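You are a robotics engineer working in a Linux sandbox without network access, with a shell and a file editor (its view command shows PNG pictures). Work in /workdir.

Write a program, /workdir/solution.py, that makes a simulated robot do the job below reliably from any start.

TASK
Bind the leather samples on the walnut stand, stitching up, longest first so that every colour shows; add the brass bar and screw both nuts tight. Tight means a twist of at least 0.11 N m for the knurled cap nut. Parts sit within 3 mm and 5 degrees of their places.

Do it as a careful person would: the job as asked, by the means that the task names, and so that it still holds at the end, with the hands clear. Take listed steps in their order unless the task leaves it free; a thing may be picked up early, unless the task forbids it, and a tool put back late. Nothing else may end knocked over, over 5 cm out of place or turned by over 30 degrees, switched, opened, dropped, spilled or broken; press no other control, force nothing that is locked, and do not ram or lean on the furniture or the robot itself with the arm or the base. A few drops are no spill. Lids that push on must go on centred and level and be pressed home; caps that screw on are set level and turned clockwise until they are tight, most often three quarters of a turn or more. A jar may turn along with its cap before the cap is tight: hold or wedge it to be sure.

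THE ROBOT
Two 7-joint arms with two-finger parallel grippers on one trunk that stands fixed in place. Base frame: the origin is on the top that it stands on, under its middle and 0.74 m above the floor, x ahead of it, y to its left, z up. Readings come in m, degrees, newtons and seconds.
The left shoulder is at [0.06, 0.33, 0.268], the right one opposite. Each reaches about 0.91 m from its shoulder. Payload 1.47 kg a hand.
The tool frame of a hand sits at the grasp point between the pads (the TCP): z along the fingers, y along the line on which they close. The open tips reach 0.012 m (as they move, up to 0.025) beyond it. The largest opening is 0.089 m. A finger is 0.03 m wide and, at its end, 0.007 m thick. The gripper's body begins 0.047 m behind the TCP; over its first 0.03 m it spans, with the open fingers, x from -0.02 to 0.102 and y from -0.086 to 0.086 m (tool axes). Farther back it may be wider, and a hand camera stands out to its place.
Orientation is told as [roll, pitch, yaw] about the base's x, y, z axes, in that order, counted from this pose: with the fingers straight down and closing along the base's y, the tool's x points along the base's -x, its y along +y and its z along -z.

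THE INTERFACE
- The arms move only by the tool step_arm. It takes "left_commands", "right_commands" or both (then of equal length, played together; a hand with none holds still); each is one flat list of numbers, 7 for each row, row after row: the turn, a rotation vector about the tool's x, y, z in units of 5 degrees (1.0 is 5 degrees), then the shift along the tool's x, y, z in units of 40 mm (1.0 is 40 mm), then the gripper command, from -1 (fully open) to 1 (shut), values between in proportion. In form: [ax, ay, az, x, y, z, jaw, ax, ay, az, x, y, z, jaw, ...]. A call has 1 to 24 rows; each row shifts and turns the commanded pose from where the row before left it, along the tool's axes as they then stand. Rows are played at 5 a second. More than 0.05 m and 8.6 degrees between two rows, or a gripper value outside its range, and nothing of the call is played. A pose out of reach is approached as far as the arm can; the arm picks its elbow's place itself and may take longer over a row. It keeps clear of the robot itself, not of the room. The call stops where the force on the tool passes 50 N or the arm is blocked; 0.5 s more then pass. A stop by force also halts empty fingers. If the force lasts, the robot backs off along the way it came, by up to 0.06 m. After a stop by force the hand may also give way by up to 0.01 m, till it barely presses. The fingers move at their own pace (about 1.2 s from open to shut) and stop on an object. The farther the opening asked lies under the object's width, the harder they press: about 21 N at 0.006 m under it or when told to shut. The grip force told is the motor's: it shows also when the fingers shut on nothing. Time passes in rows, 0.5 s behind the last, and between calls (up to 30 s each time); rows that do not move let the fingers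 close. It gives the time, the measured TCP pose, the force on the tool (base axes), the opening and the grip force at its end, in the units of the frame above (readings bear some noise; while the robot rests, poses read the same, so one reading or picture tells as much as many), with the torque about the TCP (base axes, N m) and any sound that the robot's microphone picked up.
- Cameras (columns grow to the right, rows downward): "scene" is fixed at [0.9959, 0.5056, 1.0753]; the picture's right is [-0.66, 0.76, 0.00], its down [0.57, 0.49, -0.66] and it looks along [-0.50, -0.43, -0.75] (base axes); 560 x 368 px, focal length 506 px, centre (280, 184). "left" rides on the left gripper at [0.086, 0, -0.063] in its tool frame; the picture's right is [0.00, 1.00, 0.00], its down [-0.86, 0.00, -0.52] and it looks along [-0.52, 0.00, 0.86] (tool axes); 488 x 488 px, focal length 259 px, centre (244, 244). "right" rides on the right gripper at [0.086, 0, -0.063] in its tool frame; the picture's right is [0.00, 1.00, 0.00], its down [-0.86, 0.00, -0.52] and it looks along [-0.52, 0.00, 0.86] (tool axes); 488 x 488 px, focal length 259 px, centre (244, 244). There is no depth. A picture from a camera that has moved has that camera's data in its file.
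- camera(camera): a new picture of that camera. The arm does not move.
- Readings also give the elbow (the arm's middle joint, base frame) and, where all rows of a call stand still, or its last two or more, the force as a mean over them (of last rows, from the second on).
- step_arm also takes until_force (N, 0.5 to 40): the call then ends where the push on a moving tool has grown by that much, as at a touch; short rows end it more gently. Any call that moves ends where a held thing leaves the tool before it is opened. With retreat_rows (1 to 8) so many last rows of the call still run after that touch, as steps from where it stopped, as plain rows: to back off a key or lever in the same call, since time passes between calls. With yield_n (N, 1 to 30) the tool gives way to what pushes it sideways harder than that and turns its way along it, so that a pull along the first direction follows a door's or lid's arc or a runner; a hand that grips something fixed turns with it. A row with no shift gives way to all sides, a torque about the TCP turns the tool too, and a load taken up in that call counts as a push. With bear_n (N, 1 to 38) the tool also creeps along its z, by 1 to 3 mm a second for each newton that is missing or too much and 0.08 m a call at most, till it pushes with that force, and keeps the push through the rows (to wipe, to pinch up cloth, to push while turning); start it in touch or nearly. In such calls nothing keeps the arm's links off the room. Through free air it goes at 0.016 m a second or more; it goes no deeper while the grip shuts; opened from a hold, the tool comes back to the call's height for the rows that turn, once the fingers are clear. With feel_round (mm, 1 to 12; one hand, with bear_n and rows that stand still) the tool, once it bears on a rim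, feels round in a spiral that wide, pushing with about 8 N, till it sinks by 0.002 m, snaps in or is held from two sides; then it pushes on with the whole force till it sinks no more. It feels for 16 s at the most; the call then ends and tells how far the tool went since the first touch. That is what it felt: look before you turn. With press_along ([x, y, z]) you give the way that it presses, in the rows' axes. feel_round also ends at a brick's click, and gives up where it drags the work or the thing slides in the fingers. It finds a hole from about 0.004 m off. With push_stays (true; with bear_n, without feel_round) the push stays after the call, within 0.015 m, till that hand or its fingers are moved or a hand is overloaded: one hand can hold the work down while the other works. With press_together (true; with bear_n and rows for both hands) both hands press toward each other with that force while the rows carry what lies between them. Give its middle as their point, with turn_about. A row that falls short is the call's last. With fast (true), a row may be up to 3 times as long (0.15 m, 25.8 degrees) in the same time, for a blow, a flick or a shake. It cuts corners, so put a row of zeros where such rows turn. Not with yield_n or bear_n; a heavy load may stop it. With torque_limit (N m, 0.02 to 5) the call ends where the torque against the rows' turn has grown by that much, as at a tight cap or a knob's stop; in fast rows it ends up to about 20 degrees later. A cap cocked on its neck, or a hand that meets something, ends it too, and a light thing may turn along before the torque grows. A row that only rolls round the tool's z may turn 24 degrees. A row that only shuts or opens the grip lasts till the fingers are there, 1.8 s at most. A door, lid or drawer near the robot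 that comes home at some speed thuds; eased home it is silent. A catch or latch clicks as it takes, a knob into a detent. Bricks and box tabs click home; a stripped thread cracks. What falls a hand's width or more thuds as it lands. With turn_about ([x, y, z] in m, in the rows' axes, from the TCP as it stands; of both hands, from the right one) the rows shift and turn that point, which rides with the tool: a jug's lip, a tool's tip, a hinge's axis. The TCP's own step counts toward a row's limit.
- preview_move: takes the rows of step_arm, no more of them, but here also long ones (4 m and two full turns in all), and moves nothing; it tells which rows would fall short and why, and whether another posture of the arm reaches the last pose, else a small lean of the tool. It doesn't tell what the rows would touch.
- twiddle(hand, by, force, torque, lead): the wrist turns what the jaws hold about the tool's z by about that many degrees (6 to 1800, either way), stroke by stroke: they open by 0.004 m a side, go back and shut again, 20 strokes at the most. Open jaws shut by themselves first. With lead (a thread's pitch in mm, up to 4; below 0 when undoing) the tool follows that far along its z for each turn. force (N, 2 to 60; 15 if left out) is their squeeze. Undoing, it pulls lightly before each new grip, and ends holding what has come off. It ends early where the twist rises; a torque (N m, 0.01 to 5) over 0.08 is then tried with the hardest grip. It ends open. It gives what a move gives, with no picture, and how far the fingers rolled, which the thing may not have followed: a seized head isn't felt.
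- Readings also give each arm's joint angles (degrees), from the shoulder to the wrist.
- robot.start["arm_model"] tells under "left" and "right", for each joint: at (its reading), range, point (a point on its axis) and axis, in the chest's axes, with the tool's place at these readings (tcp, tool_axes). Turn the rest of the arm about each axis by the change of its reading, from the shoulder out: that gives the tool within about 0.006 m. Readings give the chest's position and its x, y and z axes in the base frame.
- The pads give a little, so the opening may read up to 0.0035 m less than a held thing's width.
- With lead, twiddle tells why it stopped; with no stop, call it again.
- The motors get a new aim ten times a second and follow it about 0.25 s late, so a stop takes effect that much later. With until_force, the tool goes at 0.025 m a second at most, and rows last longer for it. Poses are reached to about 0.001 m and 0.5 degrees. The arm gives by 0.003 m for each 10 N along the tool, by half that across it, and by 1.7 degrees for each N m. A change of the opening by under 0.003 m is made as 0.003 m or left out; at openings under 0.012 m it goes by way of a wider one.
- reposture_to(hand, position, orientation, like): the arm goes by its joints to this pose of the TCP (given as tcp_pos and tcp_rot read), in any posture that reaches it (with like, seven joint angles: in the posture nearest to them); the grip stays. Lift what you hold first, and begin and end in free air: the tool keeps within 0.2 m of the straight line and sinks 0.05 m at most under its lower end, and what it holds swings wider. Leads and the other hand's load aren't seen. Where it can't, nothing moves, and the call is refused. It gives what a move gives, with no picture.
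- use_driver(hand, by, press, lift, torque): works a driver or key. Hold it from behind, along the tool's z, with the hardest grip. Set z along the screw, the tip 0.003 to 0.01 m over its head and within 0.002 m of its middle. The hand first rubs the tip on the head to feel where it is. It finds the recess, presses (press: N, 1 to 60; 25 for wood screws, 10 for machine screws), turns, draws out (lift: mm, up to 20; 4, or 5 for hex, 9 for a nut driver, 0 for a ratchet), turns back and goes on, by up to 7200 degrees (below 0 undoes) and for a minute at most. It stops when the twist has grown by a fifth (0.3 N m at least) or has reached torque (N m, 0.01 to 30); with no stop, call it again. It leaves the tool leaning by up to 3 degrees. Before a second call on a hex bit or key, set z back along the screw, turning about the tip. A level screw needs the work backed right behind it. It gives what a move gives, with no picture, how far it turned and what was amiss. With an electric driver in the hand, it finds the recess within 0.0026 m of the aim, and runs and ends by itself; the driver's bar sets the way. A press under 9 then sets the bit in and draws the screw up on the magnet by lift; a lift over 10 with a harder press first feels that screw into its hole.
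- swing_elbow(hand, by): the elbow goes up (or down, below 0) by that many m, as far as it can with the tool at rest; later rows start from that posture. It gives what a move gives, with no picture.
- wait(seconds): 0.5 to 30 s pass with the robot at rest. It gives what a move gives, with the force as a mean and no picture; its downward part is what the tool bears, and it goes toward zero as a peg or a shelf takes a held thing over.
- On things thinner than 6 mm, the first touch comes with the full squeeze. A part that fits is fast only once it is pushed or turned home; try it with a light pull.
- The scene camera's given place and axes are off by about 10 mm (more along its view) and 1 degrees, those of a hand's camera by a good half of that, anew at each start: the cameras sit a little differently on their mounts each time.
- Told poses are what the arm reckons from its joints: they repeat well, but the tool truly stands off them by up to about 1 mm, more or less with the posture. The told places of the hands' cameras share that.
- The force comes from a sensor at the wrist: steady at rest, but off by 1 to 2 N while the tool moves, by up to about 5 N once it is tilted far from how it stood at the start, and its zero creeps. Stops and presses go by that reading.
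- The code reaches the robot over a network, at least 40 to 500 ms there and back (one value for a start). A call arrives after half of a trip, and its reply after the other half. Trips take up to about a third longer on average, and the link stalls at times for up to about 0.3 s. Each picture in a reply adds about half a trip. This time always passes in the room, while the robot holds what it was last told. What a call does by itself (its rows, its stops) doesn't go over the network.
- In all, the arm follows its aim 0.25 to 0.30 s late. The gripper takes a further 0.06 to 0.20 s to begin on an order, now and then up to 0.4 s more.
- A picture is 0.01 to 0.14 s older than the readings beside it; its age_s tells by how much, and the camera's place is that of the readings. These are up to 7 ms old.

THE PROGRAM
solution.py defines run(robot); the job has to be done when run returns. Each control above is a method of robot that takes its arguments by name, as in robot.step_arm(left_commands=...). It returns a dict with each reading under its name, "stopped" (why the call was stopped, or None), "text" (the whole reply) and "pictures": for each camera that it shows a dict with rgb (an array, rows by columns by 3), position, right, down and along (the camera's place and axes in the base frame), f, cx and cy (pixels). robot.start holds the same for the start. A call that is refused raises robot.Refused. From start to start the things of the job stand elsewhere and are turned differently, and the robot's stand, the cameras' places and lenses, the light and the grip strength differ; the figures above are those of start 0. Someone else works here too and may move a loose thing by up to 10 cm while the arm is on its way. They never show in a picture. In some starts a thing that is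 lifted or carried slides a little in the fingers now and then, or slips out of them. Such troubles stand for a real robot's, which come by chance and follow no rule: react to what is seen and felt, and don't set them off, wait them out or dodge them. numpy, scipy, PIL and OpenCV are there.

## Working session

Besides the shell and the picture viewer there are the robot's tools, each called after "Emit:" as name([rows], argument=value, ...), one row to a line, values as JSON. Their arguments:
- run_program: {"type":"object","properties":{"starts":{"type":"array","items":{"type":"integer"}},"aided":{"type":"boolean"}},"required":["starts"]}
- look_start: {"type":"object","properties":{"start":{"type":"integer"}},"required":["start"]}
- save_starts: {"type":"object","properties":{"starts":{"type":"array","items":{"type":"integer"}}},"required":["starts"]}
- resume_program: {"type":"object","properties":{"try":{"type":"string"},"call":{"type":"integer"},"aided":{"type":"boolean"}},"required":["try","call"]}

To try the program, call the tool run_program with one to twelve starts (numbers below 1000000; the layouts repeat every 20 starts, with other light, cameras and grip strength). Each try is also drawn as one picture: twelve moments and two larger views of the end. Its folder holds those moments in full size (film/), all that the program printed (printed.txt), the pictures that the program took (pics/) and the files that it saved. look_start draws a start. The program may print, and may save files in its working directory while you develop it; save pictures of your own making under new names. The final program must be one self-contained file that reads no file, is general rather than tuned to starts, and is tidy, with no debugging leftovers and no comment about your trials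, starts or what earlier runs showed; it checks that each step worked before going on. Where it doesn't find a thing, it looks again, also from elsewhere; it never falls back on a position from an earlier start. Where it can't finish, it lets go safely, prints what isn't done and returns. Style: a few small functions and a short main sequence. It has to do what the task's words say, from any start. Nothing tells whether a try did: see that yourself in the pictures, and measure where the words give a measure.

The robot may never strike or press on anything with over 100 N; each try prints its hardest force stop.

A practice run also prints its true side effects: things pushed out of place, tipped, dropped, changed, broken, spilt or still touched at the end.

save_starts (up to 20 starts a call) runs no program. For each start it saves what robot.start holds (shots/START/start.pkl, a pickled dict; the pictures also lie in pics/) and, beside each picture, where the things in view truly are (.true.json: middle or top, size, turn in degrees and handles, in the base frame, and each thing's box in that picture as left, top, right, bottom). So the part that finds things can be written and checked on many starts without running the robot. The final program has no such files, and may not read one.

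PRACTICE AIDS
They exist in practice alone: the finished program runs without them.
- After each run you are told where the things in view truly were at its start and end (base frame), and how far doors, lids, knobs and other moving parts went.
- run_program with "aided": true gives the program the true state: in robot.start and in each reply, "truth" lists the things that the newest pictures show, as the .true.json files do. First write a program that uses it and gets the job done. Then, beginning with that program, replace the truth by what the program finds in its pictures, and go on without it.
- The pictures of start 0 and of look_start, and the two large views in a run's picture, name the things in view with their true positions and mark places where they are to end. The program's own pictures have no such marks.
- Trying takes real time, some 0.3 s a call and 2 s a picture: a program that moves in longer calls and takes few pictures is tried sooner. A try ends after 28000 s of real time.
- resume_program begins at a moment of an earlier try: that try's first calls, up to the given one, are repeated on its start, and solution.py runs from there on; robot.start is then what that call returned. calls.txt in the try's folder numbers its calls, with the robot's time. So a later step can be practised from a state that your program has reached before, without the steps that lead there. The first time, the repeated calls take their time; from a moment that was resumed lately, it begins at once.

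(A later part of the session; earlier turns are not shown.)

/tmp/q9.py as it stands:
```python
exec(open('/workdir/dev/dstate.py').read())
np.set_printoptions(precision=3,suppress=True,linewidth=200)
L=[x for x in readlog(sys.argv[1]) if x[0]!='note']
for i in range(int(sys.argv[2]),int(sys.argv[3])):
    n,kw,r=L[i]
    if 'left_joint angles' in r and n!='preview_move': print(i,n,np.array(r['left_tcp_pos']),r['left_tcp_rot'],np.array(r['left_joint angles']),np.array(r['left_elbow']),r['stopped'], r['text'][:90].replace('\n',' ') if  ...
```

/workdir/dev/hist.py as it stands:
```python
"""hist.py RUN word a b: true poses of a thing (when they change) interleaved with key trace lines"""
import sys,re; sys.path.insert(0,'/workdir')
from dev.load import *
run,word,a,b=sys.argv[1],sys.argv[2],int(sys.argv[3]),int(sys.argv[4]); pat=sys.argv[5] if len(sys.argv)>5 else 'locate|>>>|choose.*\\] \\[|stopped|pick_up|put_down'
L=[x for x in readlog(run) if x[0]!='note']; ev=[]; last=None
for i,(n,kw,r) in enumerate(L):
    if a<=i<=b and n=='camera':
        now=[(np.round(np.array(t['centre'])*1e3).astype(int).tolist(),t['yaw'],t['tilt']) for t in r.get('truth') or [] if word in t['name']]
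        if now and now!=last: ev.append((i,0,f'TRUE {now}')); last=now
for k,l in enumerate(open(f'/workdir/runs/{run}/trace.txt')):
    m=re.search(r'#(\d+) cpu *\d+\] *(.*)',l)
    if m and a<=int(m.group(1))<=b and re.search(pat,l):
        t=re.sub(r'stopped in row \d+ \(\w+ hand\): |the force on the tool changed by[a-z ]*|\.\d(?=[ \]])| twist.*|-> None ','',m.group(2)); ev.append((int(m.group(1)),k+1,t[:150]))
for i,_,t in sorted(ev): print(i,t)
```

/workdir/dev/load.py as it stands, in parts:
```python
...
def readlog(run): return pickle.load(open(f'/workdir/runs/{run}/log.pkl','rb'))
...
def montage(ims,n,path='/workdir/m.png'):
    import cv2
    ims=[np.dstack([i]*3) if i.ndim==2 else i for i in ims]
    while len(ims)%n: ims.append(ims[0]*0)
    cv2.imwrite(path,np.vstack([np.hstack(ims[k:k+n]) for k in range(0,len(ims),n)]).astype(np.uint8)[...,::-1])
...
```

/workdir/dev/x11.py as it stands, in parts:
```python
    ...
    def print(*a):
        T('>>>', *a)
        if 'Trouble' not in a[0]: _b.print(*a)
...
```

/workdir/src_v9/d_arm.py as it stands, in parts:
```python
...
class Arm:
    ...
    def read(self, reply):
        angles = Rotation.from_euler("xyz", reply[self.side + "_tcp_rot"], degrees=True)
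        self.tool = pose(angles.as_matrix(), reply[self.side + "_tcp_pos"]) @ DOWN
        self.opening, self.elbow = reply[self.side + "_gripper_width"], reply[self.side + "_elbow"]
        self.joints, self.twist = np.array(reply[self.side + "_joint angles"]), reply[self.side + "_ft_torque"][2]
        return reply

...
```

```bash
cd /workdir && python /tmp/q9.py 050_start118 405 470 | cut -c1-150; grep -n "#4[0-3][0-9] " runs/050_start118/trace.txt | grep -v "refit\|track" | cut -c1-170 | head -24
```

```text
405 swing_elbow [0.278 0.358 0.063] [-0.4, 0.1, 149.4] [ -9.4 -34.6   3.3 178.2   2.8  36.1 -39.5] [-0.061  0.307  0.539] None time: 617.3 left_tcp_po
406 step_arm [0.277 0.357 0.062] [0.5, 0.0, 155.9] [-10.  -34.2   4.1 178.    4.6  36.5 -34.4] [-0.059  0.305  0.54 ] None 
407 swing_elbow [0.277 0.357 0.062] [0.5, 0.0, 155.9] [-10.  -34.2   4.1 178.    4.6  36.5 -34.5] [-0.059  0.305  0.54 ] None time: 619.5 left_tcp_pos
408 step_arm [0.278 0.355 0.063] [-0.3, 0.2, 163.1] [-10.6 -35.    6.6 178.4   6.   36.3 -27. ] [-0.062  0.301  0.538] None 
409 swing_elbow [0.278 0.355 0.063] [-0.3, 0.2, 163.0] [-10.6 -35.    6.5 178.3   6.   36.4 -27.1] [-0.062  0.301  0.538] None time: 621.9 left_tcp_po
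410 step_arm [0.278 0.353 0.062] [-0.2, 0.0, 169.8] [-11.5 -34.6   8.2 178.1   7.4  36.5 -20.9] [-0.06   0.298  0.539] None 
411 swing_elbow [0.277 0.353 0.062] [-0.2, 0.0, 169.7] [-11.5 -34.6   8.1 178.1   7.4  36.5 -21. ] [-0.06   0.298  0.539] None time: 624.1 left_tcp_po
412 step_arm [0.278 0.353 0.062] [0.0, 0.0, 176.5] [-12.2 -34.7   9.4 178.1   9.   36.6 -15.2] [-0.06   0.295  0.538] None 
413 swing_elbow [0.278 0.353 0.062] [0.0, 0.0, 176.4] [-12.2 -34.7   9.4 178.1   9.   36.6 -15.3] [-0.06   0.295  0.538] None time: 626.3 left_tcp_pos
414 step_arm [0.277 0.351 0.063] [0.0, -0.2, -176.3] [-13.1 -34.9  11.1 177.9  10.5  37.2  -8.7] [-0.06   0.292  0.538] None 
415 swing_elbow [0.277 0.351 0.063] [0.0, -0.2, -176.4] [-13.1 -34.8  11.1 177.9  10.5  37.2  -8.8] [-0.06   0.292  0.538] None time: 628.5 left_tcp_p
416 step_arm [0.277 0.35  0.062] [0.0, -0.3, -169.5] [-13.8 -34.6  12.7 177.9  12.1  37.   -2.6] [-0.058  0.289  0.538] None 
417 swing_elbow [0.277 0.35  0.062] [0.1, -0.3, -169.5] [-13.8 -34.6  12.7 177.9  12.1  36.9  -2.6] [-0.058  0.289  0.538] None time: 630.8 left_tcp_p
418 step_arm [0.277 0.349 0.063] [0.1, 0.2, -163.1] [-14.3 -35.6  14.1 178.2  13.7  37.1   3.2] [-0.062  0.286  0.536] None 
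419 swing_elbow [0.277 0.349 0.063] [0.1, 0.2, -163.2] [-14.3 -35.6  14.1 178.2  13.7  37.1   3.1] [-0.062  0.286  0.536] None time: 632.9 left_tcp_po
420 step_arm [0.277 0.347 0.062] [0.1, 0.2, -155.8] [-15.1 -35.5  15.9 178.2  15.4  36.9   9.8] [-0.061  0.283  0.536] None 
421 swing_elbow [0.277 0.347 0.062] [0.1, 0.2, -155.9] [-15.  -35.5  15.9 178.2  15.4  36.9   9.7] [-0.061  0.283  0.536] None time: 635.1 left_tcp_po
422 step_arm [0.277 0.346 0.063] [0.0, 0.0, -149.2] [-15.9 -35.8  17.5 178.   16.7  37.8  15.9] [-0.061  0.279  0.535] None 
423 swing_elbow [0.277 0.346 0.063] [0.0, 0.0, -149.2] [-15.9 -35.8  17.4 178.   16.7  37.8  15.8] [-0.062  0.279  0.535] None time: 637.3 left_tcp_po
424 step_arm [0.277 0.345 0.062] [0.0, 0.0, -142.2] [-16.7 -35.7  19.1 177.9  18.2  37.7  22.1] [-0.06   0.276  0.535] None 
425 swing_elbow [0.277 0.345 0.062] [0.0, 0.0, -142.3] [-16.7 -35.7  19.1 177.9  18.2  37.7  22.1] [-0.06   0.276  0.535] None time: 639.4 left_tcp_po
426 step_arm [0.277 0.343 0.063] [0.0, 0.0, -135.3] [-17.4 -36.3  20.7 177.8  19.8  38.3  28.5] [-0.062  0.272  0.533] None 
427 swing_elbow [0.278 0.344 0.063] [0.1, -0.1, -135.3] [ -6.5 -35.1   4.4 178.2   4.4  36.9  38.3] [-0.064  0.312  0.538] None time: 641.9 left_tcp_p
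428 step_arm [0.277 0.342 0.061] [0.0, -0.1, -128.8] [ -6.6 -34.6   5.  178.3   4.9  36.4  44.8] [-0.062  0.311  0.539] None 
429 swing_elbow [0.277 0.342 0.062] [0.0, -0.1, -128.9] [ -6.6 -34.7   4.9 178.3   4.8  36.4  44.7] [-0.062  0.311  0.539] None time: 644.0 left_tcp_p
430 step_arm [0.277 0.341 0.063] [-0.2, 0.1, -121.5] [ -7.4 -35.    7.1 178.2   6.5  36.8  51.6] [-0.064  0.307  0.538] None 
431 swing_elbow [0.277 0.341 0.063] [-0.2, 0.1, -121.6] [ -7.4 -35.    7.  178.2   6.5  36.8  51.6] [-0.063  0.308  0.538] None time: 646.2 left_tcp_p
432 step_arm [0.277 0.34  0.062] [-0.2, 0.1, -114.7] [ -8.3 -35.    8.7 178.2   8.1  36.9  57.7] [-0.063  0.304  0.538] None 
433 swing_elbow [0.277 0.34  0.062] [-0.2, 0.1, -114.8] [ -8.2 -35.    8.7 178.2   8.1  36.9  57.6] [-0.063  0.304  0.538] None time: 648.4 left_tcp_p
434 step_arm [0.277 0.339 0.062] [0.4, -0.1, -107.7] [ -8.9 -35.8   9.9 178.7  10.   36.8  63.4] [-0.067  0.301  0.536] None 
435 swing_elbow [0.277 0.339 0.062] [0.3, 0.1, -107.8] [ -8.9 -35.9  10.1 178.7  10.   36.8  63.6] [-0.067  0.301  0.536] None time: 650.5 left_tcp_po
436 step_arm [0.277 0.337 0.062] [-0.1, -0.1, -101.2] [ -9.8 -35.4  11.9 178.3  11.4  37.2  69.6] [-0.064  0.298  0.537] None 
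437 swing_elbow [0.277 0.338 0.062] [-0.1, -0.1, -101.2] [ -9.8 -35.3  11.8 178.2  11.4  37.1  69.5] [-0.063  0.298  0.537] None time: 652.7 left_tcp_
438 step_arm [0.277 0.336 0.062] [-0.1, -0.1, -94.4] [-10.6 -35.4  13.6 178.2  13.1  37.2  75.7] [-0.063  0.294  0.537] None 
439 swing_elbow [0.277 0.336 0.062] [-0.1, -0.1, -94.5] [-10.6 -35.3  13.5 178.2  13.1  37.2  75.6] [-0.063  0.295  0.537] None time: 654.8 left_tcp_p
440 step_arm [0.277 0.335 0.063] [-0.1, -0.1, -87.2] [-11.5 -35.8  15.3 178.1  14.7  37.7  82.1] [-0.065  0.29   0.535] None 
441 swing_elbow [0.277 0.335 0.063] [-0.1, -0.1, -87.2] [-11.5 -35.8  15.3 178.1  14.7  37.7  82. ] [-0.065  0.291  0.535] None time: 657.0 left_tcp_p
442 step_arm [0.276 0.333 0.063] [0.3, -0.1, -80.8] [-11.8 -36.7  16.9 178.6  16.5  37.8  87.9] [-0.069  0.287  0.533] None 
443 swing_elbow [0.276 0.333 0.063] [0.2, -0.1, -80.8] [-11.9 -36.6  16.9 178.4  16.4  37.8  87.9] [-0.068  0.287  0.533] None time: 659.1 left_tcp_po
444 step_arm [0.276 0.332 0.062] [-0.3, 0.0, -73.3] [-13.1 -36.   18.9 178.   18.   38.3  94.7] [-0.065  0.283  0.534] None 
445 swing_elbow [0.276 0.332 0.062] [-0.2, 0.0, -73.4] [-13.1 -36.   18.8 177.9  17.9  38.2  94.6] [-0.065  0.284  0.534] None time: 661.3 left_tcp_po
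446 step_arm [0.276 0.332 0.062] [0.1, 0.2, -67.1] [-13.9 -36.5  20.5 178.1  19.3  38.3 100.3] [-0.066  0.28   0.533] None 
447 swing_elbow [0.277 0.332 0.062] [0.1, 0.2, -67.2] [-13.9 -36.4  20.5 178.   19.3  38.2 100.3] [-0.066  0.28   0.533] None time: 663.6 left_tcp_pos
448 step_arm [0.277 0.329 0.062] [0.0, 0.2, -59.8] [-14.6 -36.6  22.5 177.9  21.1  38.6 107.1] [-0.066  0.276  0.532] None 
449 wait [0.277 0.329 0.062] [0.0, 0.2, -59.9] [-14.6 -36.6  22.4 177.9  21.1  38.5 107. ] [-0.066  0.276  0.532] None 
451 swing_elbow [0.276 0.329 0.062] [0.1, 0.2, -59.9] [ -2.4 -35.3   4.2 178.5   3.7  36.8 118.2] [-0.066  0.321  0.537] None time: 669.0 left_tcp_pos
452 step_arm [0.277 0.329 0.07 ] [0.0, -0.3, -59.9] [ -2.4 -37.6   3.7 178.2   4.   39.3 117.5] [-0.077  0.321  0.532] None 
453 swing_elbow [0.277 0.329 0.07 ] [-0.1, -0.3, -59.9] [ -2.4 -37.6   3.7 178.2   4.   39.3 117.5] [-0.077  0.321  0.532] None time: 671.2 left_tcp_p
454 wait [0.277 0.329 0.07 ] [-0.1, -0.3, -59.9] [ -2.4 -37.6   3.7 178.2   4.   39.3 117.5] [-0.077  0.321  0.532] None 
455 step_arm [0.277 0.329 0.07 ] [-0.1, -0.3, -59.9] [ -2.4 -37.6   3.7 178.2   4.   39.3 117.5] [-0.077  0.321  0.532] None 
456 step_arm [0.276 0.329 0.09 ] [0.0, -0.3, -59.9] [ -2.6 -43.1   3.7 176.8   3.9  46.2 117.5] [-0.101  0.319  0.518] None 
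457 swing_elbow [0.276 0.329 0.09 ] [-0.1, -0.3, -59.9] [ -2.6 -42.9   3.7 176.8   3.9  46.1 117.5] [-0.101  0.319  0.518] None time: 675.8 left_tcp_p
458 wait [0.276 0.329 0.09 ] [-0.1, -0.3, -59.9] [ -2.6 -43.    3.7 176.8   3.9  46.1 117.5] [-0.101  0.319  0.518] None 
459 step_arm [0.276 0.329 0.09 ] [-0.1, -0.3, -59.9] [ -2.6 -43.    3.7 176.8   3.9  46.1 117.5] [-0.101  0.319  0.518] None 
460 step_arm [0.277 0.329 0.111] [0.0, -0.3, -59.9] [ -2.9 -46.8   3.7 174.8   3.7  51.9 117.4] [-0.117  0.318  0.507] None 
461 swing_elbow [0.277 0.329 0.111] [-0.1, -0.3, -59.9] [ -2.9 -46.7   3.7 174.7   3.8  51.9 117.4] [-0.117  0.318  0.507] None time: 680.6 left_tcp_p
462 wait [0.277 0.329 0.111] [-0.1, -0.3, -59.9] [ -2.9 -46.7   3.7 174.7   3.8  51.9 117.4] [-0.117  0.318  0.507] None 
463 step_arm [0.277 0.329 0.111] [-0.1, -0.3, -59.9] [ -2.9 -46.7   3.7 174.7   3.8  51.9 117.4] [-0.117  0.318  0.507] None 
464 step_arm [0.277 0.329 0.13 ] [-0.1, -0.3, -59.9] [ -3.1 -49.8   3.6 172.6   3.6  57.1 117.4] [-0.129  0.316  0.497] None 
465 swing_elbow [0.276 0.329 0.131] [-0.1, -0.3, -59.9] [ -3.1 -49.9   3.6 172.5   3.6  57.3 117.4] [-0.13   0.316  0.497] None time: 685.4 left_tcp_p
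466 wait [0.276 0.329 0.131] [-0.1, -0.3, -59.9] [ -3.1 -49.9   3.6 172.5   3.6  57.3 117.4] [-0.13   0.316  0.497] None 
467 step_arm [0.276 0.329 0.131] [-0.1, -0.3, -59.9] [ -3.1 -49.9   3.6 172.5   3.6  57.3 117.4] [-0.13   0.316  0.497] None 
468 step_arm [0.276 0.329 0.149] [-0.4, -0.2, -59.9] [ -2.3 -51.8   2.4 170.1   2.6  61.8 118. ] [-0.137  0.32   0.491] None 
469 swing_elbow [0.276 0.329 0.149] [-0.3, -0.3, -59.9] [ -2.3 -51.8   2.4 170.1   2.6  61.8 118. ] [-0.137  0.32   0.491] None time: 689.9 left_tcp_p
250:[ 613.0 #401 cpu   72]     use swing_elbow {'by': 0.1} -> None None [276.8 360.6 62.7 | -179.9 0.4 -44.4] 88.9
251:[ 615.1 #403 cpu   72]     use swing_elbow {'by': 0.1} -> None None [276.8 358.3 61.9 | 179.7 0.0 -37.9] 88.9
252:[ 617.3 #405 cpu   72]     use swing_elbow {'by': 0.1} -> None None [277.8 358.0 62.8 | -179.6 -0.1 -30.6] 88.9
253:[ 619.5 #407 cpu   72]     use swing_elbow {'by': 0.1} -> None None [276.7 356.6 62.0 | 179.5 0.0 -24.1] 88.9
254:[ 621.9 #409 cpu   72]     use swing_elbow {'by': 0.1} -> None None [277.5 354.7 62.9 | -179.7 -0.2 -17.0] 88.9
255:[ 624.1 #411 cpu   72]     use swing_elbow {'by': 0.1} -> None None [277.4 353.5 62.3 | -179.8 0.0 -10.3] 88.9
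256:[ 626.3 #413 cpu   73]     use swing_elbow {'by': 0.1} -> None None [277.5 352.6 62.1 | 180.0 0.0 -3.6] 88.9
257:[ 628.5 #415 cpu   73]     use swing_elbow {'by': 0.1} -> None None [277.1 351.5 62.9 | -180.0 0.2 3.6] 88.9
258:[ 630.8 #417 cpu   73]     use swing_elbow {'by': 0.1} -> None None [277.2 350.0 61.7 | 179.9 0.3 10.5] 88.9
259:[ 632.9 #419 cpu   73]     use swing_elbow {'by': 0.1} -> None None [277.2 348.7 63.2 | 179.9 -0.2 16.8] 88.9
260:[ 635.1 #421 cpu   73]     use swing_elbow {'by': 0.1} -> None None [277.4 347.1 61.9 | 179.9 -0.2 24.1] 88.9
261:[ 637.3 #423 cpu   73]     use swing_elbow {'by': 0.1} -> None None [277.0 346.2 62.7 | 180.0 0.0 30.8] 88.9
262:[ 639.4 #425 cpu   73]     use swing_elbow {'by': 0.1} -> None None [277.2 345.0 62.1 | 180.0 0.0 37.7] 88.9
263:[ 641.9 #427 cpu   73]     use swing_elbow {'by': 0.1} -> None None [277.7 343.5 63.3 | 179.9 0.1 44.7] 88.9
264:[ 644.0 #429 cpu   73]     use swing_elbow {'by': 0.1} -> None None [276.9 342.2 61.6 | 180.0 0.1 51.1] 88.9
265:[ 646.2 #431 cpu   73]     use swing_elbow {'by': 0.1} -> None None [277.3 340.6 62.6 | -179.8 -0.1 58.4] 88.9
266:[ 648.4 #433 cpu   73]     use swing_elbow {'by': 0.1} -> None None [277.1 339.7 62.4 | -179.8 -0.1 65.2] 88.9
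267:[ 650.5 #435 cpu   73]     use swing_elbow {'by': 0.1} -> None None [276.5 338.6 62.4 | 179.7 -0.1 72.2] 88.9
268:[ 652.7 #437 cpu   73]     use swing_elbow {'by': 0.1} -> None None [277.0 337.7 62.1 | -179.9 0.1 78.8] 88.9
269:[ 654.8 #439 cpu   73]     use swing_elbow {'by': 0.1} -> None None [276.8 335.9 61.9 | -179.9 0.1 85.5] 88.9
```

```bash
cd /workdir && python /tmp/q9.py 050_start120 441 480 | cut -c1-135 | grep -v wait; python /tmp/q9.py 050_start107 1112 1146 | cut -c1-135 | grep -v wait
```

```text
444 step_arm [ 0.276 -0.125  0.19 ] [0.1, 27.7, 10.1] [  18.6   21.6   40.6  103.3   12.4   71.  -116.7] [0.187 0.251 0.526] None 
445 step_arm [0.118 0.103 0.063] [-0.4, 20.0, -27.0] [  24.1  -19.9   44.1  161.2   32.5   54.8 -166.4] [-0.013  0.323  0.556] None 
446 swing_elbow [0.118 0.102 0.063] [-0.4, 20.0, -26.9] [  35.7  -17.1   31.8  161.5   27.4   52.6 -162.3] [0.009 0.333 0.561] None tim
447 step_arm [0.108 0.126 0.064] [0.0, 19.9, -29.6] [  37.9  -22.7   31.1  165.5   28.4   54.8 -165. ] [-0.013  0.352  0.556] None 
448 step_arm [0.107 0.126 0.038] [0.1, 20.0, -29.9] [  37.5  -15.9   32.6  166.4   28.5   47.4 -165.2] [0.013 0.331 0.562] None 
449 step_arm [0.108 0.126 0.03 ] [0.1, 19.9, -29.9] [  37.2  -13.5   33.   166.6   28.3   44.6 -165.2] [0.023 0.323 0.563] None 
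453 step_arm [0.107 0.126 0.038] [0.1, 20.0, -29.9] [  37.6  -16.1   32.5  166.5   28.5   47.4 -165.2] [0.012 0.331 0.562] None 
454 step_arm [0.117 0.109 0.053] [0.6, 14.3, 11.9] [  38.6  -27.4   33.1  171.8   43.5   43.9 -135. ] [-0.033  0.367  0.548] None 
455 swing_elbow [0.117 0.109 0.053] [0.6, 14.3, 11.8] [  48.5  -25.4   21.6  172.4   36.8   40.8 -130.5] [-0.009  0.378  0.554] None ti
456 step_arm [0.119 0.106 0.056] [-0.5, 14.2, 18.3] [  48.7  -28.    21.8  173.7   39.7   40.  -126. ] [-0.017  0.388  0.55 ] None 
457 step_arm [0.124 0.099 0.067] [-1.4, 15.8, 38.8] [  48.8  -33.8   23.1  176.2   46.8   38.8 -110.2] [-0.036  0.409  0.538] None 
458 swing_elbow [0.124 0.099 0.067] [-1.4, 15.8, 38.7] [  48.8  -33.8   23.   176.2   46.8   38.8 -110.3] [-0.036  0.409  0.538] None t
459 step_arm [0.127 0.095 0.07 ] [-1.0, 17.5, 46.5] [  48.6  -35.    22.9  176.7   49.7   38.3 -105.2] [-0.04   0.413  0.536] None 
460 swing_elbow [0.126 0.095 0.07 ] [-1.0, 17.4, 46.4] [  48.6  -35.    22.9  176.7   49.6   38.3 -105.2] [-0.04   0.413  0.536] None t
461 step_arm [0.128 0.093 0.082] [-0.7, 18.7, 53.0] [ 48.  -40.   23.  177.5  50.1  41.  -98.6] [-0.057  0.429  0.523] None 
462 swing_elbow [0.127 0.093 0.082] [-0.7, 18.7, 53.0] [ 48.  -40.1  23.  177.5  50.   41.1 -98.7] [-0.057  0.429  0.523] None time: 68
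463 step_arm [0.129 0.09  0.083] [-0.2, 19.7, 59.7] [ 44.  -41.9  28.9 177.7  56.6  42.1 -96. ] [-0.074  0.424  0.517] None 
464 swing_elbow [0.129 0.09  0.083] [-0.2, 19.7, 59.6] [ 44.  -41.9  28.8 177.7  56.6  42.2 -96.1] [-0.074  0.424  0.517] None time: 69
466 step_arm [0.129 0.09  0.083] [-0.2, 19.7, 59.6] [ 44.  -41.9  28.8 177.7  56.6  42.2 -96.1] [-0.074  0.424  0.517] None 
467 step_arm [0.129 0.09  0.103] [-0.3, 19.7, 59.7] [ 42.8 -48.1  27.2 177.   51.8  48.5 -92.6] [-0.093  0.439  0.499] None 
468 swing_elbow [0.129 0.09  0.103] [-0.2, 19.7, 59.7] [ 48.3 -46.5  21.  177.5  46.8  45.1 -89.2] [-0.073  0.451  0.505] None time: 69
470 step_arm [0.129 0.09  0.103] [-0.2, 19.7, 59.7] [ 48.2 -46.5  21.  177.5  46.8  45.2 -89.2] [-0.073  0.451  0.505] None 
471 step_arm [0.129 0.09  0.123] [-0.2, 19.7, 59.6] [ 46.8 -51.3  19.9 176.   43.2  51.  -86.6] [-0.088  0.462  0.49 ] None 
472 swing_elbow [0.129 0.089 0.123] [-0.2, 19.7, 59.7] [ 53.4 -50.1  12.4 176.8  36.4  47.5 -81.8] [-0.063  0.477  0.495] None time: 70
473 step_arm [0.129 0.09  0.128] [-0.3, 19.7, 59.7] [ 53.  -51.2  12.2 176.4  35.8  48.9 -81.5] [-0.067  0.48   0.492] None 
474 swing_elbow [0.129 0.09  0.127] [-0.2, 19.7, 59.7] [ 53.  -51.1  12.2 176.4  35.8  48.9 -81.5] [-0.067  0.48   0.492] None time: 70
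475 step_arm [0.13  0.089 0.127] [-0.2, 19.7, 59.7] [ 52.9 -50.7  12.1 176.2  35.7  48.7 -81.6] [-0.066  0.478  0.493] None 
476 swing_elbow [0.13  0.089 0.127] [-0.2, 19.7, 59.7] [ 52.9 -50.7  12.2 176.2  35.7  48.7 -81.6] [-0.066  0.478  0.493] None time: 70
477 step_arm [0.14  0.091 0.132] [-0.2, 19.7, 60.1] [ 51.  -50.   10.7 175.2  34.2  49.5 -82.7] [-0.068  0.473  0.496] None 
478 swing_elbow [0.14  0.091 0.132] [-0.2, 19.7, 60.2] [ 51.  -50.1  10.8 175.2  34.2  49.5 -82.6] [-0.068  0.473  0.496] None time: 70
479 step_arm [0.152 0.09  0.136] [0.4, 18.7, 60.9] [ 48.9 -47.2  10.  172.8  32.3  50.  -83.1] [-0.065  0.46   0.505] None 
1115 step_arm [ 0.271 -0.14   0.19 ] [0.0, 27.8, 9.9] [  20.1   24.    41.2  100.9   11.1   70.9 -114.6] [0.194 0.244 0.52 ] None 
1116 step_arm [0.369 0.281 0.106] [1.6, 17.6, 62.8] [ -13.3  -11.6   13.4  150.1   22.    53.1 -133. ] [0.054 0.316 0.565] None 
1117 step_arm [0.243 0.408 0.057] [0.1, 20.2, 90.1] [ -33.6  -25.3   -4.3  172.4   19.4   47.1 -142.3] [-0.007  0.29   0.555] None 
1121 step_arm [0.243 0.408 0.057] [0.1, 20.1, 90.0] [ -33.6  -25.3   -4.2  172.4   19.4   47.1 -142.2] [-0.007  0.29   0.555] None 
1122 step_arm [0.266 0.366 0.069] [-9.0, -6.0, -118.5] [-50.4 -36.8  48.7 168.6  32.2  54.3  27.5] [-0.004  0.191  0.523] None 
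1123 step_arm [0.247 0.348 0.074] [0.0, 20.0, -29.9] [-56.7 -57.8  70.9 165.3  43.2  71.5 116.7] [-0.03   0.103  0.439] None 
1124 swing_elbow [0.247 0.348 0.074] [0.0, 20.1, -30.0] [-56.  -56.4  70.1 165.4  42.1  70.5 117.7] [-0.03   0.108  0.445] None time: 1
1125 step_arm [0.226 0.349 0.073] [0.2, 19.8, -30.0] [-36.2 -43.6  49.7 171.5  24.7  61.5 133.2] [-0.059  0.193  0.504] None 
1126 swing_elbow [0.226 0.35  0.073] [0.1, 19.9, -30.0] [-11.5 -33.3  18.5 172.5   1.   57.2 151.8] [-0.053  0.29   0.54 ] None time: 1
1127 step_arm [0.204 0.351 0.073] [0.2, 19.8, -30.1] [ -9.5 -40.6  17.8 176.4   2.6  60.5 150.7] [-0.088  0.289  0.523] None 
1136 step_arm [0.204 0.351 0.074] [0.1, 19.9, -30.0] [ -9.6 -40.4  17.8 176.3   2.5  60.5 150.7] [-0.087  0.289  0.524] None 
1137 step_arm [0.204 0.351 0.094] [0.1, 19.8, -30.0] [ -9.3 -45.1  16.9 174.7   2.4  66.6 149.6] [-0.107  0.287  0.51 ] None 
1138 swing_elbow [0.204 0.351 0.094] [0.0, 19.9, -30.1] [  0.7 -43.5   4.5 174.6  -6.2  66.9 156.7] [-0.104  0.328  0.516] None time: 1
1140 step_arm [0.204 0.351 0.094] [0.1, 19.9, -30.0] [  1.5 -43.4   3.6 174.6  -6.9  66.9 157.4] [-0.103  0.331  0.517] None 
1141 step_arm [0.204 0.351 0.114] [0.1, 19.8, -30.1] [  1.6 -47.2   3.6 172.7  -6.4  72.3 156.5] [-0.119  0.332  0.506] None 
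1142 swing_elbow [0.204 0.351 0.114] [0.1, 19.9, -30.0] [  1.6 -47.    3.7 172.6  -6.4  72.3 156.5] [-0.119  0.332  0.506] None time: 1
1144 step_arm [0.204 0.351 0.114] [0.1, 19.9, -30.0] [  1.6 -47.    3.7 172.6  -6.4  72.3 156.5] [-0.119  0.332  0.506] None 
1145 step_arm [0.204 0.351 0.134] [0.1, 19.8, -30.0] [  1.6 -49.9   3.8 170.4  -6.1  77.3 155.8] [-0.13   0.332  0.497] None 
```

```bash
cd /workdir && n=$(grep -n "fasten . the second" runs/050_start107/trace.txt | head -1 | cut -d: -f1); sed -n "$n,\$p" runs/050_start107/trace.txt | grep -v "refit\|track\|picture\|swing_elbow\|spot box\|preview\|look_round\|survey" | cut -c1-170 | head -90
```

```text
[ 855.4 #567 cpu   91] fasten . the second nut
[ 855.4 #568 cpu   92]   choose 84 -> right 2.20 [218.7 298.9 57.2 | 180.0 -20.0 180.0]
[ 863.0 #573 cpu   92]   choose 49 -> right 2.13 [268.3 358.4 40.9 | 180.0 -40.0 120.0]
[ 869.2 #578 cpu   93]   fit_nut -> ([181.3 366.4 5.0 | 0.0 30.0 90.0], 0.484)
[ 869.2 #578 cpu   93]   locate -> None the second nut @[181.3 366.4 5.0 | 0.0 30.0 90.0]
[ 869.2 #578 cpu   93]   choose 0 -> right NONE
[ 869.2 #578 cpu   95] park .
[ 886.0 #593 cpu   99]   choose 35 -> left NONE
[ 886.0 #593 cpu   99] drag . the second nut @[181.3 366.4 5.0 | 0.0 30.0 90.0]
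[ 886.0 #594 cpu  101]   choose 60 -> left 6.57 [202.6 364.3 40.6 | 180.0 -40.0 -120.0] [194.0 369.3 40.6 | 180.0 -40.0 -120.0]
[ 903.2 #599 cpu  101] park .
[ 952.7 #637 cpu  124]   choose 83 -> left 2.13 [260.4 335.5 40.9 | 180.0 -40.0 -150.0]
[ 984.9 #644 cpu  124]   choose 32 -> left 2.20 [259.0 371.8 57.2 | 180.0 -20.0 120.0]
[ 997.6 #649 cpu  125]   fit_nut -> ([178.9 369.9 4.1 | 0.0 15.0 40.0], 0.465)
[ 997.6 #649 cpu  125]   locate -> None the second nut @[178.9 369.9 4.1 | 0.0 15.0 40.0]
[ 997.6 #649 cpu  125]   choose 0 -> left NONE
[ 997.6 #651 cpu  128]   choose 13 -> left 5.70 [181.0 372.9 31.5 | 175.6 29.4 23.3]
[1010.8 #656 cpu  129]   fit_nut -> ([180.7 367.9 5.0 | 0.0 30.0 90.0], 0.448)
[1010.8 #656 cpu  129]   fit_nut -> ([179.4 369.8 4.1 | 0.0 15.0 40.0], 0.321)
[1017.2 #660 cpu  129]     stopped left stopped in row 2 (left hand): the held thing left the tool; the comman [186.5 374.7 56.1 | 175.7 29.6 23.6] goal [187.3 374.8 58.0
[1017.2 #660 cpu  129]   pick_up -> True the second nut
[1017.2 #660 cpu  129] put_down .
[1017.2 #661 cpu  133]   choose 832 -> left 1.68 [271.4 -38.9 43.0 | -180.0 15.1 -43.3]
[1022.3 #662 cpu  134] >>> Trouble: the second nut slipped out of the fingers.
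[1022.3 #662 cpu  134] let_go .
[1025.7 #665 cpu  134] park .
[1077.6 #703 cpu  143] fasten . the second nut
[1077.6 #704 cpu  144]   choose 81 -> left 2.13 [256.3 334.6 40.9 | 180.0 -40.0 -150.0]
[1098.0 #711 cpu  145]   choose 29 -> left 2.20 [254.9 370.9 57.2 | 180.0 -20.0 120.0]
[1110.8 #716 cpu  145]   fit_nut -> ([177.7 365.6 5.3 | 0.0 30.0 90.0], 0.446)
[1110.8 #716 cpu  145]   locate -> None the second nut @[177.7 365.6 5.3 | 0.0 30.0 90.0]
[1110.8 #716 cpu  146]   choose 0 -> left NONE
[1110.8 #722 cpu  151]   choose 35 -> left NONE
[1110.8 #722 cpu  151] drag . the second nut @[177.7 365.6 5.3 | 0.0 30.0 90.0]
[1110.8 #726 cpu  156]   choose 59 -> left 6.61 [199.0 363.5 41.0 | 180.0 -40.0 -120.0] [190.4 368.5 41.0 | 180.0 -40.0 -120.0]
[1139.4 #732 cpu  156] park .
[1189.4 #770 cpu  173]   choose 80 -> left 2.13 [254.4 334.7 40.9 | 180.0 -40.0 -150.0]
[1215.5 #777 cpu  173]   choose 29 -> left 2.20 [253.0 371.0 57.2 | 180.0 -20.0 120.0]
[1230.2 #784 cpu  174]   fit_nut -> ([175.5 366.0 4.9 | 0.0 30.0 80.0], 0.461)
[1230.2 #784 cpu  174]   locate -> None the second nut @[175.5 366.0 4.9 | 0.0 30.0 80.0]
[1230.2 #784 cpu  174]   choose 0 -> left NONE
[1230.2 #791 cpu  180]   choose 29 -> left NONE
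[1230.2 #791 cpu  180] drag . the second nut @[175.5 366.0 4.9 | 0.0 30.0 80.0]
[1230.2 #793 cpu  187]   choose 58 -> left NONE
[1230.2 #793 cpu  187] >>> Trouble: the second nut is out of reach.
[1230.2 #793 cpu  187] let_go .
[1248.0 #796 cpu  187] park .
[1331.2 #870 cpu  203] fasten . the second nut
[1331.2 #871 cpu  204]   choose 78 -> left 2.13 [254.4 338.1 40.9 | 180.0 -40.0 -150.0]
[1356.5 #878 cpu  204]   choose 29 -> left 2.20 [253.0 374.4 57.2 | 180.0 -20.0 120.0]
[1370.9 #885 cpu  205]   fit_nut -> ([175.7 366.2 5.4 | 0.0 30.0 80.0], 0.448)
[1370.9 #885 cpu  205]   locate -> None the second nut @[175.7 366.2 5.4 | 0.0 30.0 80.0]
[1370.9 #885 cpu  205]   choose 0 -> left NONE
[1370.9 #894 cpu  212]   choose 32 -> left NONE
[1370.9 #894 cpu  212] drag . the second nut @[175.7 366.2 5.4 | 0.0 30.0 80.0]
[1370.9 #899 cpu  219]   choose 48 -> left NONE
[1370.9 #899 cpu  219] >>> Trouble: the second nut is out of reach.
[1370.9 #899 cpu  219] let_go .
[1389.8 #902 cpu  219] park .
[1477.5 #980 cpu  230] fasten . the second nut
[1477.5 #981 cpu  231]   choose 79 -> left 2.13 [244.1 314.8 40.9 | 180.0 -40.0 90.0]
[1501.8 #988 cpu  232]   choose 25 -> left 2.20 [212.0 297.9 57.2 | 180.0 -20.0 180.0]
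[1515.6 #994 cpu  233]   fit_nut -> ([175.3 366.0 3.4 | 0.0 30.0 90.0], 0.475)
[1515.6 #994 cpu  233]   locate -> None the second nut @[175.3 366.0 3.4 | 0.0 30.0 90.0]
[1515.6 #994 cpu  233]   choose 0 -> left NONE
[1515.6 #999 cpu  239]   choose 30 -> left NONE
[1515.6 #999 cpu  239] drag . the second nut @[175.3 366.0 3.4 | 0.0 30.0 90.0]
[1515.6 #1005 cpu  248]   choose 57 -> left NONE
[1515.6 #1005 cpu  248] >>> Trouble: the second nut is out of reach.
[1515.6 #1005 cpu  248] let_go .
[1535.7 #1008 cpu  248] park .
[1586.3 #1045 cpu  265] fasten . the second nut
[1586.3 #1046 cpu  266]   choose 79 -> left 2.20 [243.5 409.9 57.2 | 180.0 -20.0 -90.0]
[1614.5 #1051 cpu  266] park .
[1620.2 #1055 cpu  266]   choose 22 -> right 2.20 [211.4 300.4 57.2 | 180.0 -20.0 180.0]
[1633.3 #1060 cpu  267]   fit_nut -> ([174.6 366.7 3.1 | 0.0 30.0 90.0], 0.504)
[1633.3 #1060 cpu  267]   locate -> None the second nut @[174.6 366.7 3.1 | 0.0 30.0 90.0]
[1633.3 #1060 cpu  267]   choose 0 -> right NONE
[1633.3 #1060 cpu  270] park .
[1650.8 #1070 cpu  272]   choose 30 -> left NONE
[1650.8 #1070 cpu  272] drag . the second nut @[174.6 366.7 3.1 | 0.0 30.0 90.0]
[1650.8 #1075 cpu  280]   choose 49 -> left NONE
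[1650.8 #1075 cpu  280] >>> Trouble: the second nut is out of reach.
[1650.8 #1075 cpu  280] let_go .
[1664.0 #1078 cpu  280] park .
[1707.6 #1113 cpu  296] fasten . the second nut
[1707.6 #1114 cpu  297]   choose 79 -> left 2.20 [243.7 407.9 57.2 | 180.0 -20.0 -90.0]
[1735.7 #1120 cpu  298]   choose 22 -> left 3.25 [204.3 351.0 73.8 | 180.0 -20.0 150.0]
[1752.9 #1129 cpu  299]   fit_nut -> ([176.0 365.1 6.2 | 0.0 45.0 90.0], 0.509)
[1752.9 #1129 cpu  299]   locate -> None the second nut @[176.0 365.1 6.2 | 0.0 45.0 90.0]
```

```bash
cd /workdir && for d in $(ls runs | grep -E "start(7|27|47|67|87)$"); do echo == $d; grep -A200 "fasten . the" runs/$d/trace.txt 2>/dev/null | grep -E "locate|drag|choose .* left [0-9]|choose .* right [0-9]|Trouble|put_down|pick_up|bound" | grep -B0 -A3 -E "locate.*@\[1[6-9][0-9]\.[0-9] 3[5-9]" | cut -c1-200 | head -14; done; python dev/hist.py 050_start107 nut 560 800 "drag|pick_up|Trouble" | cut -c1-170 | head -30
```

```text
== 019_start7
[1340.2 #935 cpu   46]   locate -> None the second nut @[183.6 366.3 4.7 | 0.0 30.0 90.0]
[1347.2 #945 cpu   48]   choose 53 -> left 4.93 [182.7 377.8 31.3 | 169.7 43.7 69.8]
[1357.1 #951 cpu   48] >>> Trouble: the second nut is not where it was.
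[1397.5 #982 cpu   49]   choose 107 -> left 2.13 [269.4 383.3 40.9 | 180.0 -40.0 -120.0]
--
[1422.7 #994 cpu   50]   locate -> None the second nut @[181.8 367.1 5.8 | 0.0 30.0 70.0]
[1435.1 #1001 cpu   52]   choose 42 -> left 2.86 [189.6 388.4 27.0 | 180.0 30.0 70.0]
[1444.5 #1007 cpu   53]   pick_up -> False the second nut @[182.4 366.8 5.8 | 0.0 30.0 80.0]
[1444.5 #1007 cpu   53]   locate -> None the second nut @[182.4 366.8 5.8 | 0.0 30.0 80.0]
[1455.5 #1017 cpu   55]   choose 54 -> left 4.23 [184.4 378.0 32.5 | 180.0 45.0 80.0]
[1465.1 #1023 cpu   56]   pick_up -> False the second nut @[182.5 368.1 5.8 | 0.0 30.0 90.0]
[1465.1 #1023 cpu   56]   locate -> None the second nut @[182.5 368.1 5.8 | 0.0 30.0 90.0]
[1474.6 #1029 cpu   58]   choose 56 -> left 2.08 [182.5 379.6 32.5 | 180.0 -45.0 -90.0]
[1486.0 #1037 cpu   58]   pick_up -> True the second nut
== 029_start47
[1816.5 #1167 cpu  172]   locate -> None the second nut @[183.3 366.8 6.2 | 0.0 30.0 100.0]
[1833.7 #1174 cpu  175] drag . the second nut @[183.3 366.8 6.2 | 0.0 30.0 100.0]
[1833.7 #1174 cpu  219] >>> Trouble: the second nut is out of reach.
[1904.7 #1208 cpu  228]   choose 81 -> left 2.20 [247.9 414.6 57.2 | 180.0 -20.0 -90.0]
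--
[1945.2 #1224 cpu  229]   locate -> None the second nut @[183.1 371.8 16.5 | 180.0 30.0 90.0]
[1945.2 #1224 cpu  231] drag . the second nut @[183.1 371.8 16.5 | 180.0 30.0 90.0]
[1945.2 #1224 cpu  258] >>> Trouble: the second nut is out of reach.
[2029.5 #1263 cpu  268]   choose 80 -> left 2.20 [258.0 374.0 57.2 | 180.0 -20.0 -120.0]
--
[2068.6 #1279 cpu  268]   locate -> None the second nut @[180.8 368.5 4.0 | 0.0 15.0 60.0]
[2068.6 #1279 cpu  271] drag . the second nut @[180.8 368.5 4.0 | 0.0 15.0 60.0]
[2068.6 #1279 cpu  291] >>> Trouble: the second nut is out of reach.
[2145.9 #1318 cpu  300]   choose 85 -> left 2.20 [249.0 415.1 57.2 | 180.0 -20.0 -90.0]
== 033_start47
== 035_start47
[1109.8 #696 cpu   51]   locate -> None the second nut @[183.0 372.2 15.6 | 180.0 30.0 90.0]
[1126.6 #704 cpu   53] drag . the second nut @[183.0 372.2 15.6 | 180.0 30.0 90.0]
[1126.6 #704 cpu   69] >>> Trouble: the second nut is out of reach.
[1185.3 #739 cpu   70]   choose 84 -> left 2.13 [262.8 339.0 40.9 | 180.0 -40.0 -150.0]
--
[1217.9 #755 cpu   71]   locate -> None the second nut @[181.0 369.0 4.5 | 0.0 15.0 50.0]
[1235.2 #761 cpu   73]   choose 27 -> left 5.57 [182.4 372.3 32.0 | 175.6 29.4 33.3]
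[1252.2 #770 cpu   74] >>> Trouble: the fingers did not close on the second nut.
[1305.5 #809 cpu   76]   choose 79 -> left 2.13 [258.1 341.0 40.9 | 180.0 -40.0 -150.0]
--
[1329.0 #821 cpu   76]   locate -> None the second nut @[177.2 376.4 9.9 | 0.0 90.0 -80.0]
[1329.0 #822 cpu   77] drag . the second nut @[177.2 376.4 9.9 | 0.0 90.0 -80.0]
[1329.0 #822 cpu   99] >>> Trouble: the second nut is out of reach.
[1404.3 #859 cpu  101]   choose 82 -> left 2.20 [248.1 413.4 57.2 | 180.0 -20.0 -90.0]
== 036_start47
[1182.8 #53 cpu    3]   locate -> None the second nut @[183.1 367.0 6.3 | 0.0 30.0 90.0]
[1199.6 #65 cpu    6] drag . the second nut @[183.1 367.0 6.3 | 0.0 30.0 90.0]
[1199.6 #68 cpu   13]   choose 138 -> left 3.07 [194.4 352.0 42.0 | 180.0 -40.0 -164.0] [191.6 361.6 42.0 | 180.0 -40.0 -164.0]
[1249.8 #93 cpu   13] >>> Trouble: the left arm did not get through.
--
[1337.8 #147 cpu   16]   locate -> None the second nut @[182.3 367.5 5.5 | 0.0 30.0 90.0]
[1354.5 #158 cpu   19] drag . the second nut @[182.3 367.5 5.5 | 0.0 30.0 90.0]
[1354.5 #161 cpu   23]   choose 112 -> left 3.12 [198.1 356.0 41.2 | 180.0 -40.0 -149.0] [192.9 364.6 41.2 | 180.0 -40.0 -149.0]
[1409.5 #196 cpu   25]   choose 83 -> left 2.20 [247.6 333.1 57.2 | 180.0 -20.0 -150.0]
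--
[1434.1 #208 cpu   26]   locate -> None the second nut @[181.6 368.7 3.6 | 0.0 30.0 90.0]
[1434.1 #214 cpu   29] drag . the second nut @[181.6 368.7 3.6 | 0.0 30.0 90.0]
[1456.5 #223 cpu   34]   choose 108 -> left 3.08 [192.9 353.6 39.3 | 180.0 -40.0 -164.0] [190.2 363.2 39.3 | 180.0 -40.0 -164.0]
[1498.1 #249 cpu   34] >>> Trouble: the left arm did not get through.
== 037_start47
== 040_start87
== 041_start87
572 TRUE [([232, 68, 44], 90.0, 0), ([167, 50, 84], 74.0, 0), ([183, 370, 11], 99.0, 33)]
593 drag . the second nut @[181 366 5 | 0 30 90]
608 TRUE [([232, 68, 44], 90.0, 0), ([167, 50, 84], 74.0, 0), ([180, 371, 10], 98.0, 29)]
612 TRUE [([232, 68, 44], 90.0, 0), ([167, 50, 84], 74.0, 0), ([180, 371, 10], 98.0, 29), ([270, -620, 22], 90.0, 0)]
620 TRUE [([232, 68, 44], 90.0, 0), ([167, 50, 84], 74.0, 0), ([180, 371, 10], 98.0, 29)]
624 TRUE [([232, 68, 44], 90.0, 0), ([167, 50, 84], 74.0, 0), ([180, 371, 10], 98.0, 29), ([270, -620, 22], 90.0, 0)]
628 TRUE [([232, 68, 44], 90.0, 0), ([167, 50, 84], 74.0, 0), ([180, 371, 10], 98.0, 29)]
660 pick_up -> True the second nut
662 >>> Trouble: the second nut slipped out of the fingers.
674 TRUE [([232, 68, 44], 90.0, 0), ([167, 50, 84], 74.0, 0), ([177, 369, 11], 110.0, 36)]
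682 TRUE [([232, 68, 44], 90.0, 0), ([167, 50, 84], 74.0, 0), ([177, 369, 11], 110.0, 36), ([270, -620, 22], 90.0, 0)]
687 TRUE [([232, 68, 44], 90.0, 0), ([167, 50, 84], 74.0, 0), ([177, 369, 11], 110.0, 36)]
691 TRUE [([232, 68, 44], 90.0, 0), ([167, 50, 84], 74.0, 0), ([177, 369, 11], 110.0, 36), ([270, -620, 22], 90.0, 0)]
695 TRUE [([232, 68, 44], 90.0, 0), ([167, 50, 84], 74.0, 0), ([177, 369, 11], 110.0, 36)]
722 drag . the second nut @[177 365 5 | 0 30 90]
741 TRUE [([232, 68, 44], 90.0, 0), ([167, 50, 84], 74.0, 0), ([176, 370, 10], 109.0, 34)]
745 TRUE [([232, 68, 44], 90.0, 0), ([167, 50, 84], 74.0, 0), ([176, 370, 10], 109.0, 34), ([270, -620, 22], 90.0, 0)]
753 TRUE [([232, 68, 44], 90.0, 0), ([167, 50, 84], 74.0, 0), ([176, 370, 10], 109.0, 34)]
757 TRUE [([232, 68, 44], 90.0, 0), ([167, 50, 84], 74.0, 0), ([176, 370, 10], 109.0, 34), ([270, -620, 22], 90.0, 0)]
761 TRUE [([232, 68, 44], 90.0, 0), ([167, 50, 84], 74.0, 0), ([176, 370, 10], 109.0, 34)]
791 drag . the second nut @[175 366 4 | 0 30 80]
793 >>> Trouble: the second nut is out of reach.
```

```bash
cd /workdir && python - <<'E'
from PIL import Image
import glob,re
exec(open('/workdir/dev/load.py').read())
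L=[x for x in readlog('050_start107') if x[0]!='note']
ims=[]
for i in (572,577,643,648,655,710):
    for j in range(i-1,i+3):
        if L[j][0]=='camera':
            ims.append(list(L[j][2]['pictures'].values())[0]['rgb']); print(j); break
montage(ims,3)
E
```

```text
572
578
643
649
656
710
```

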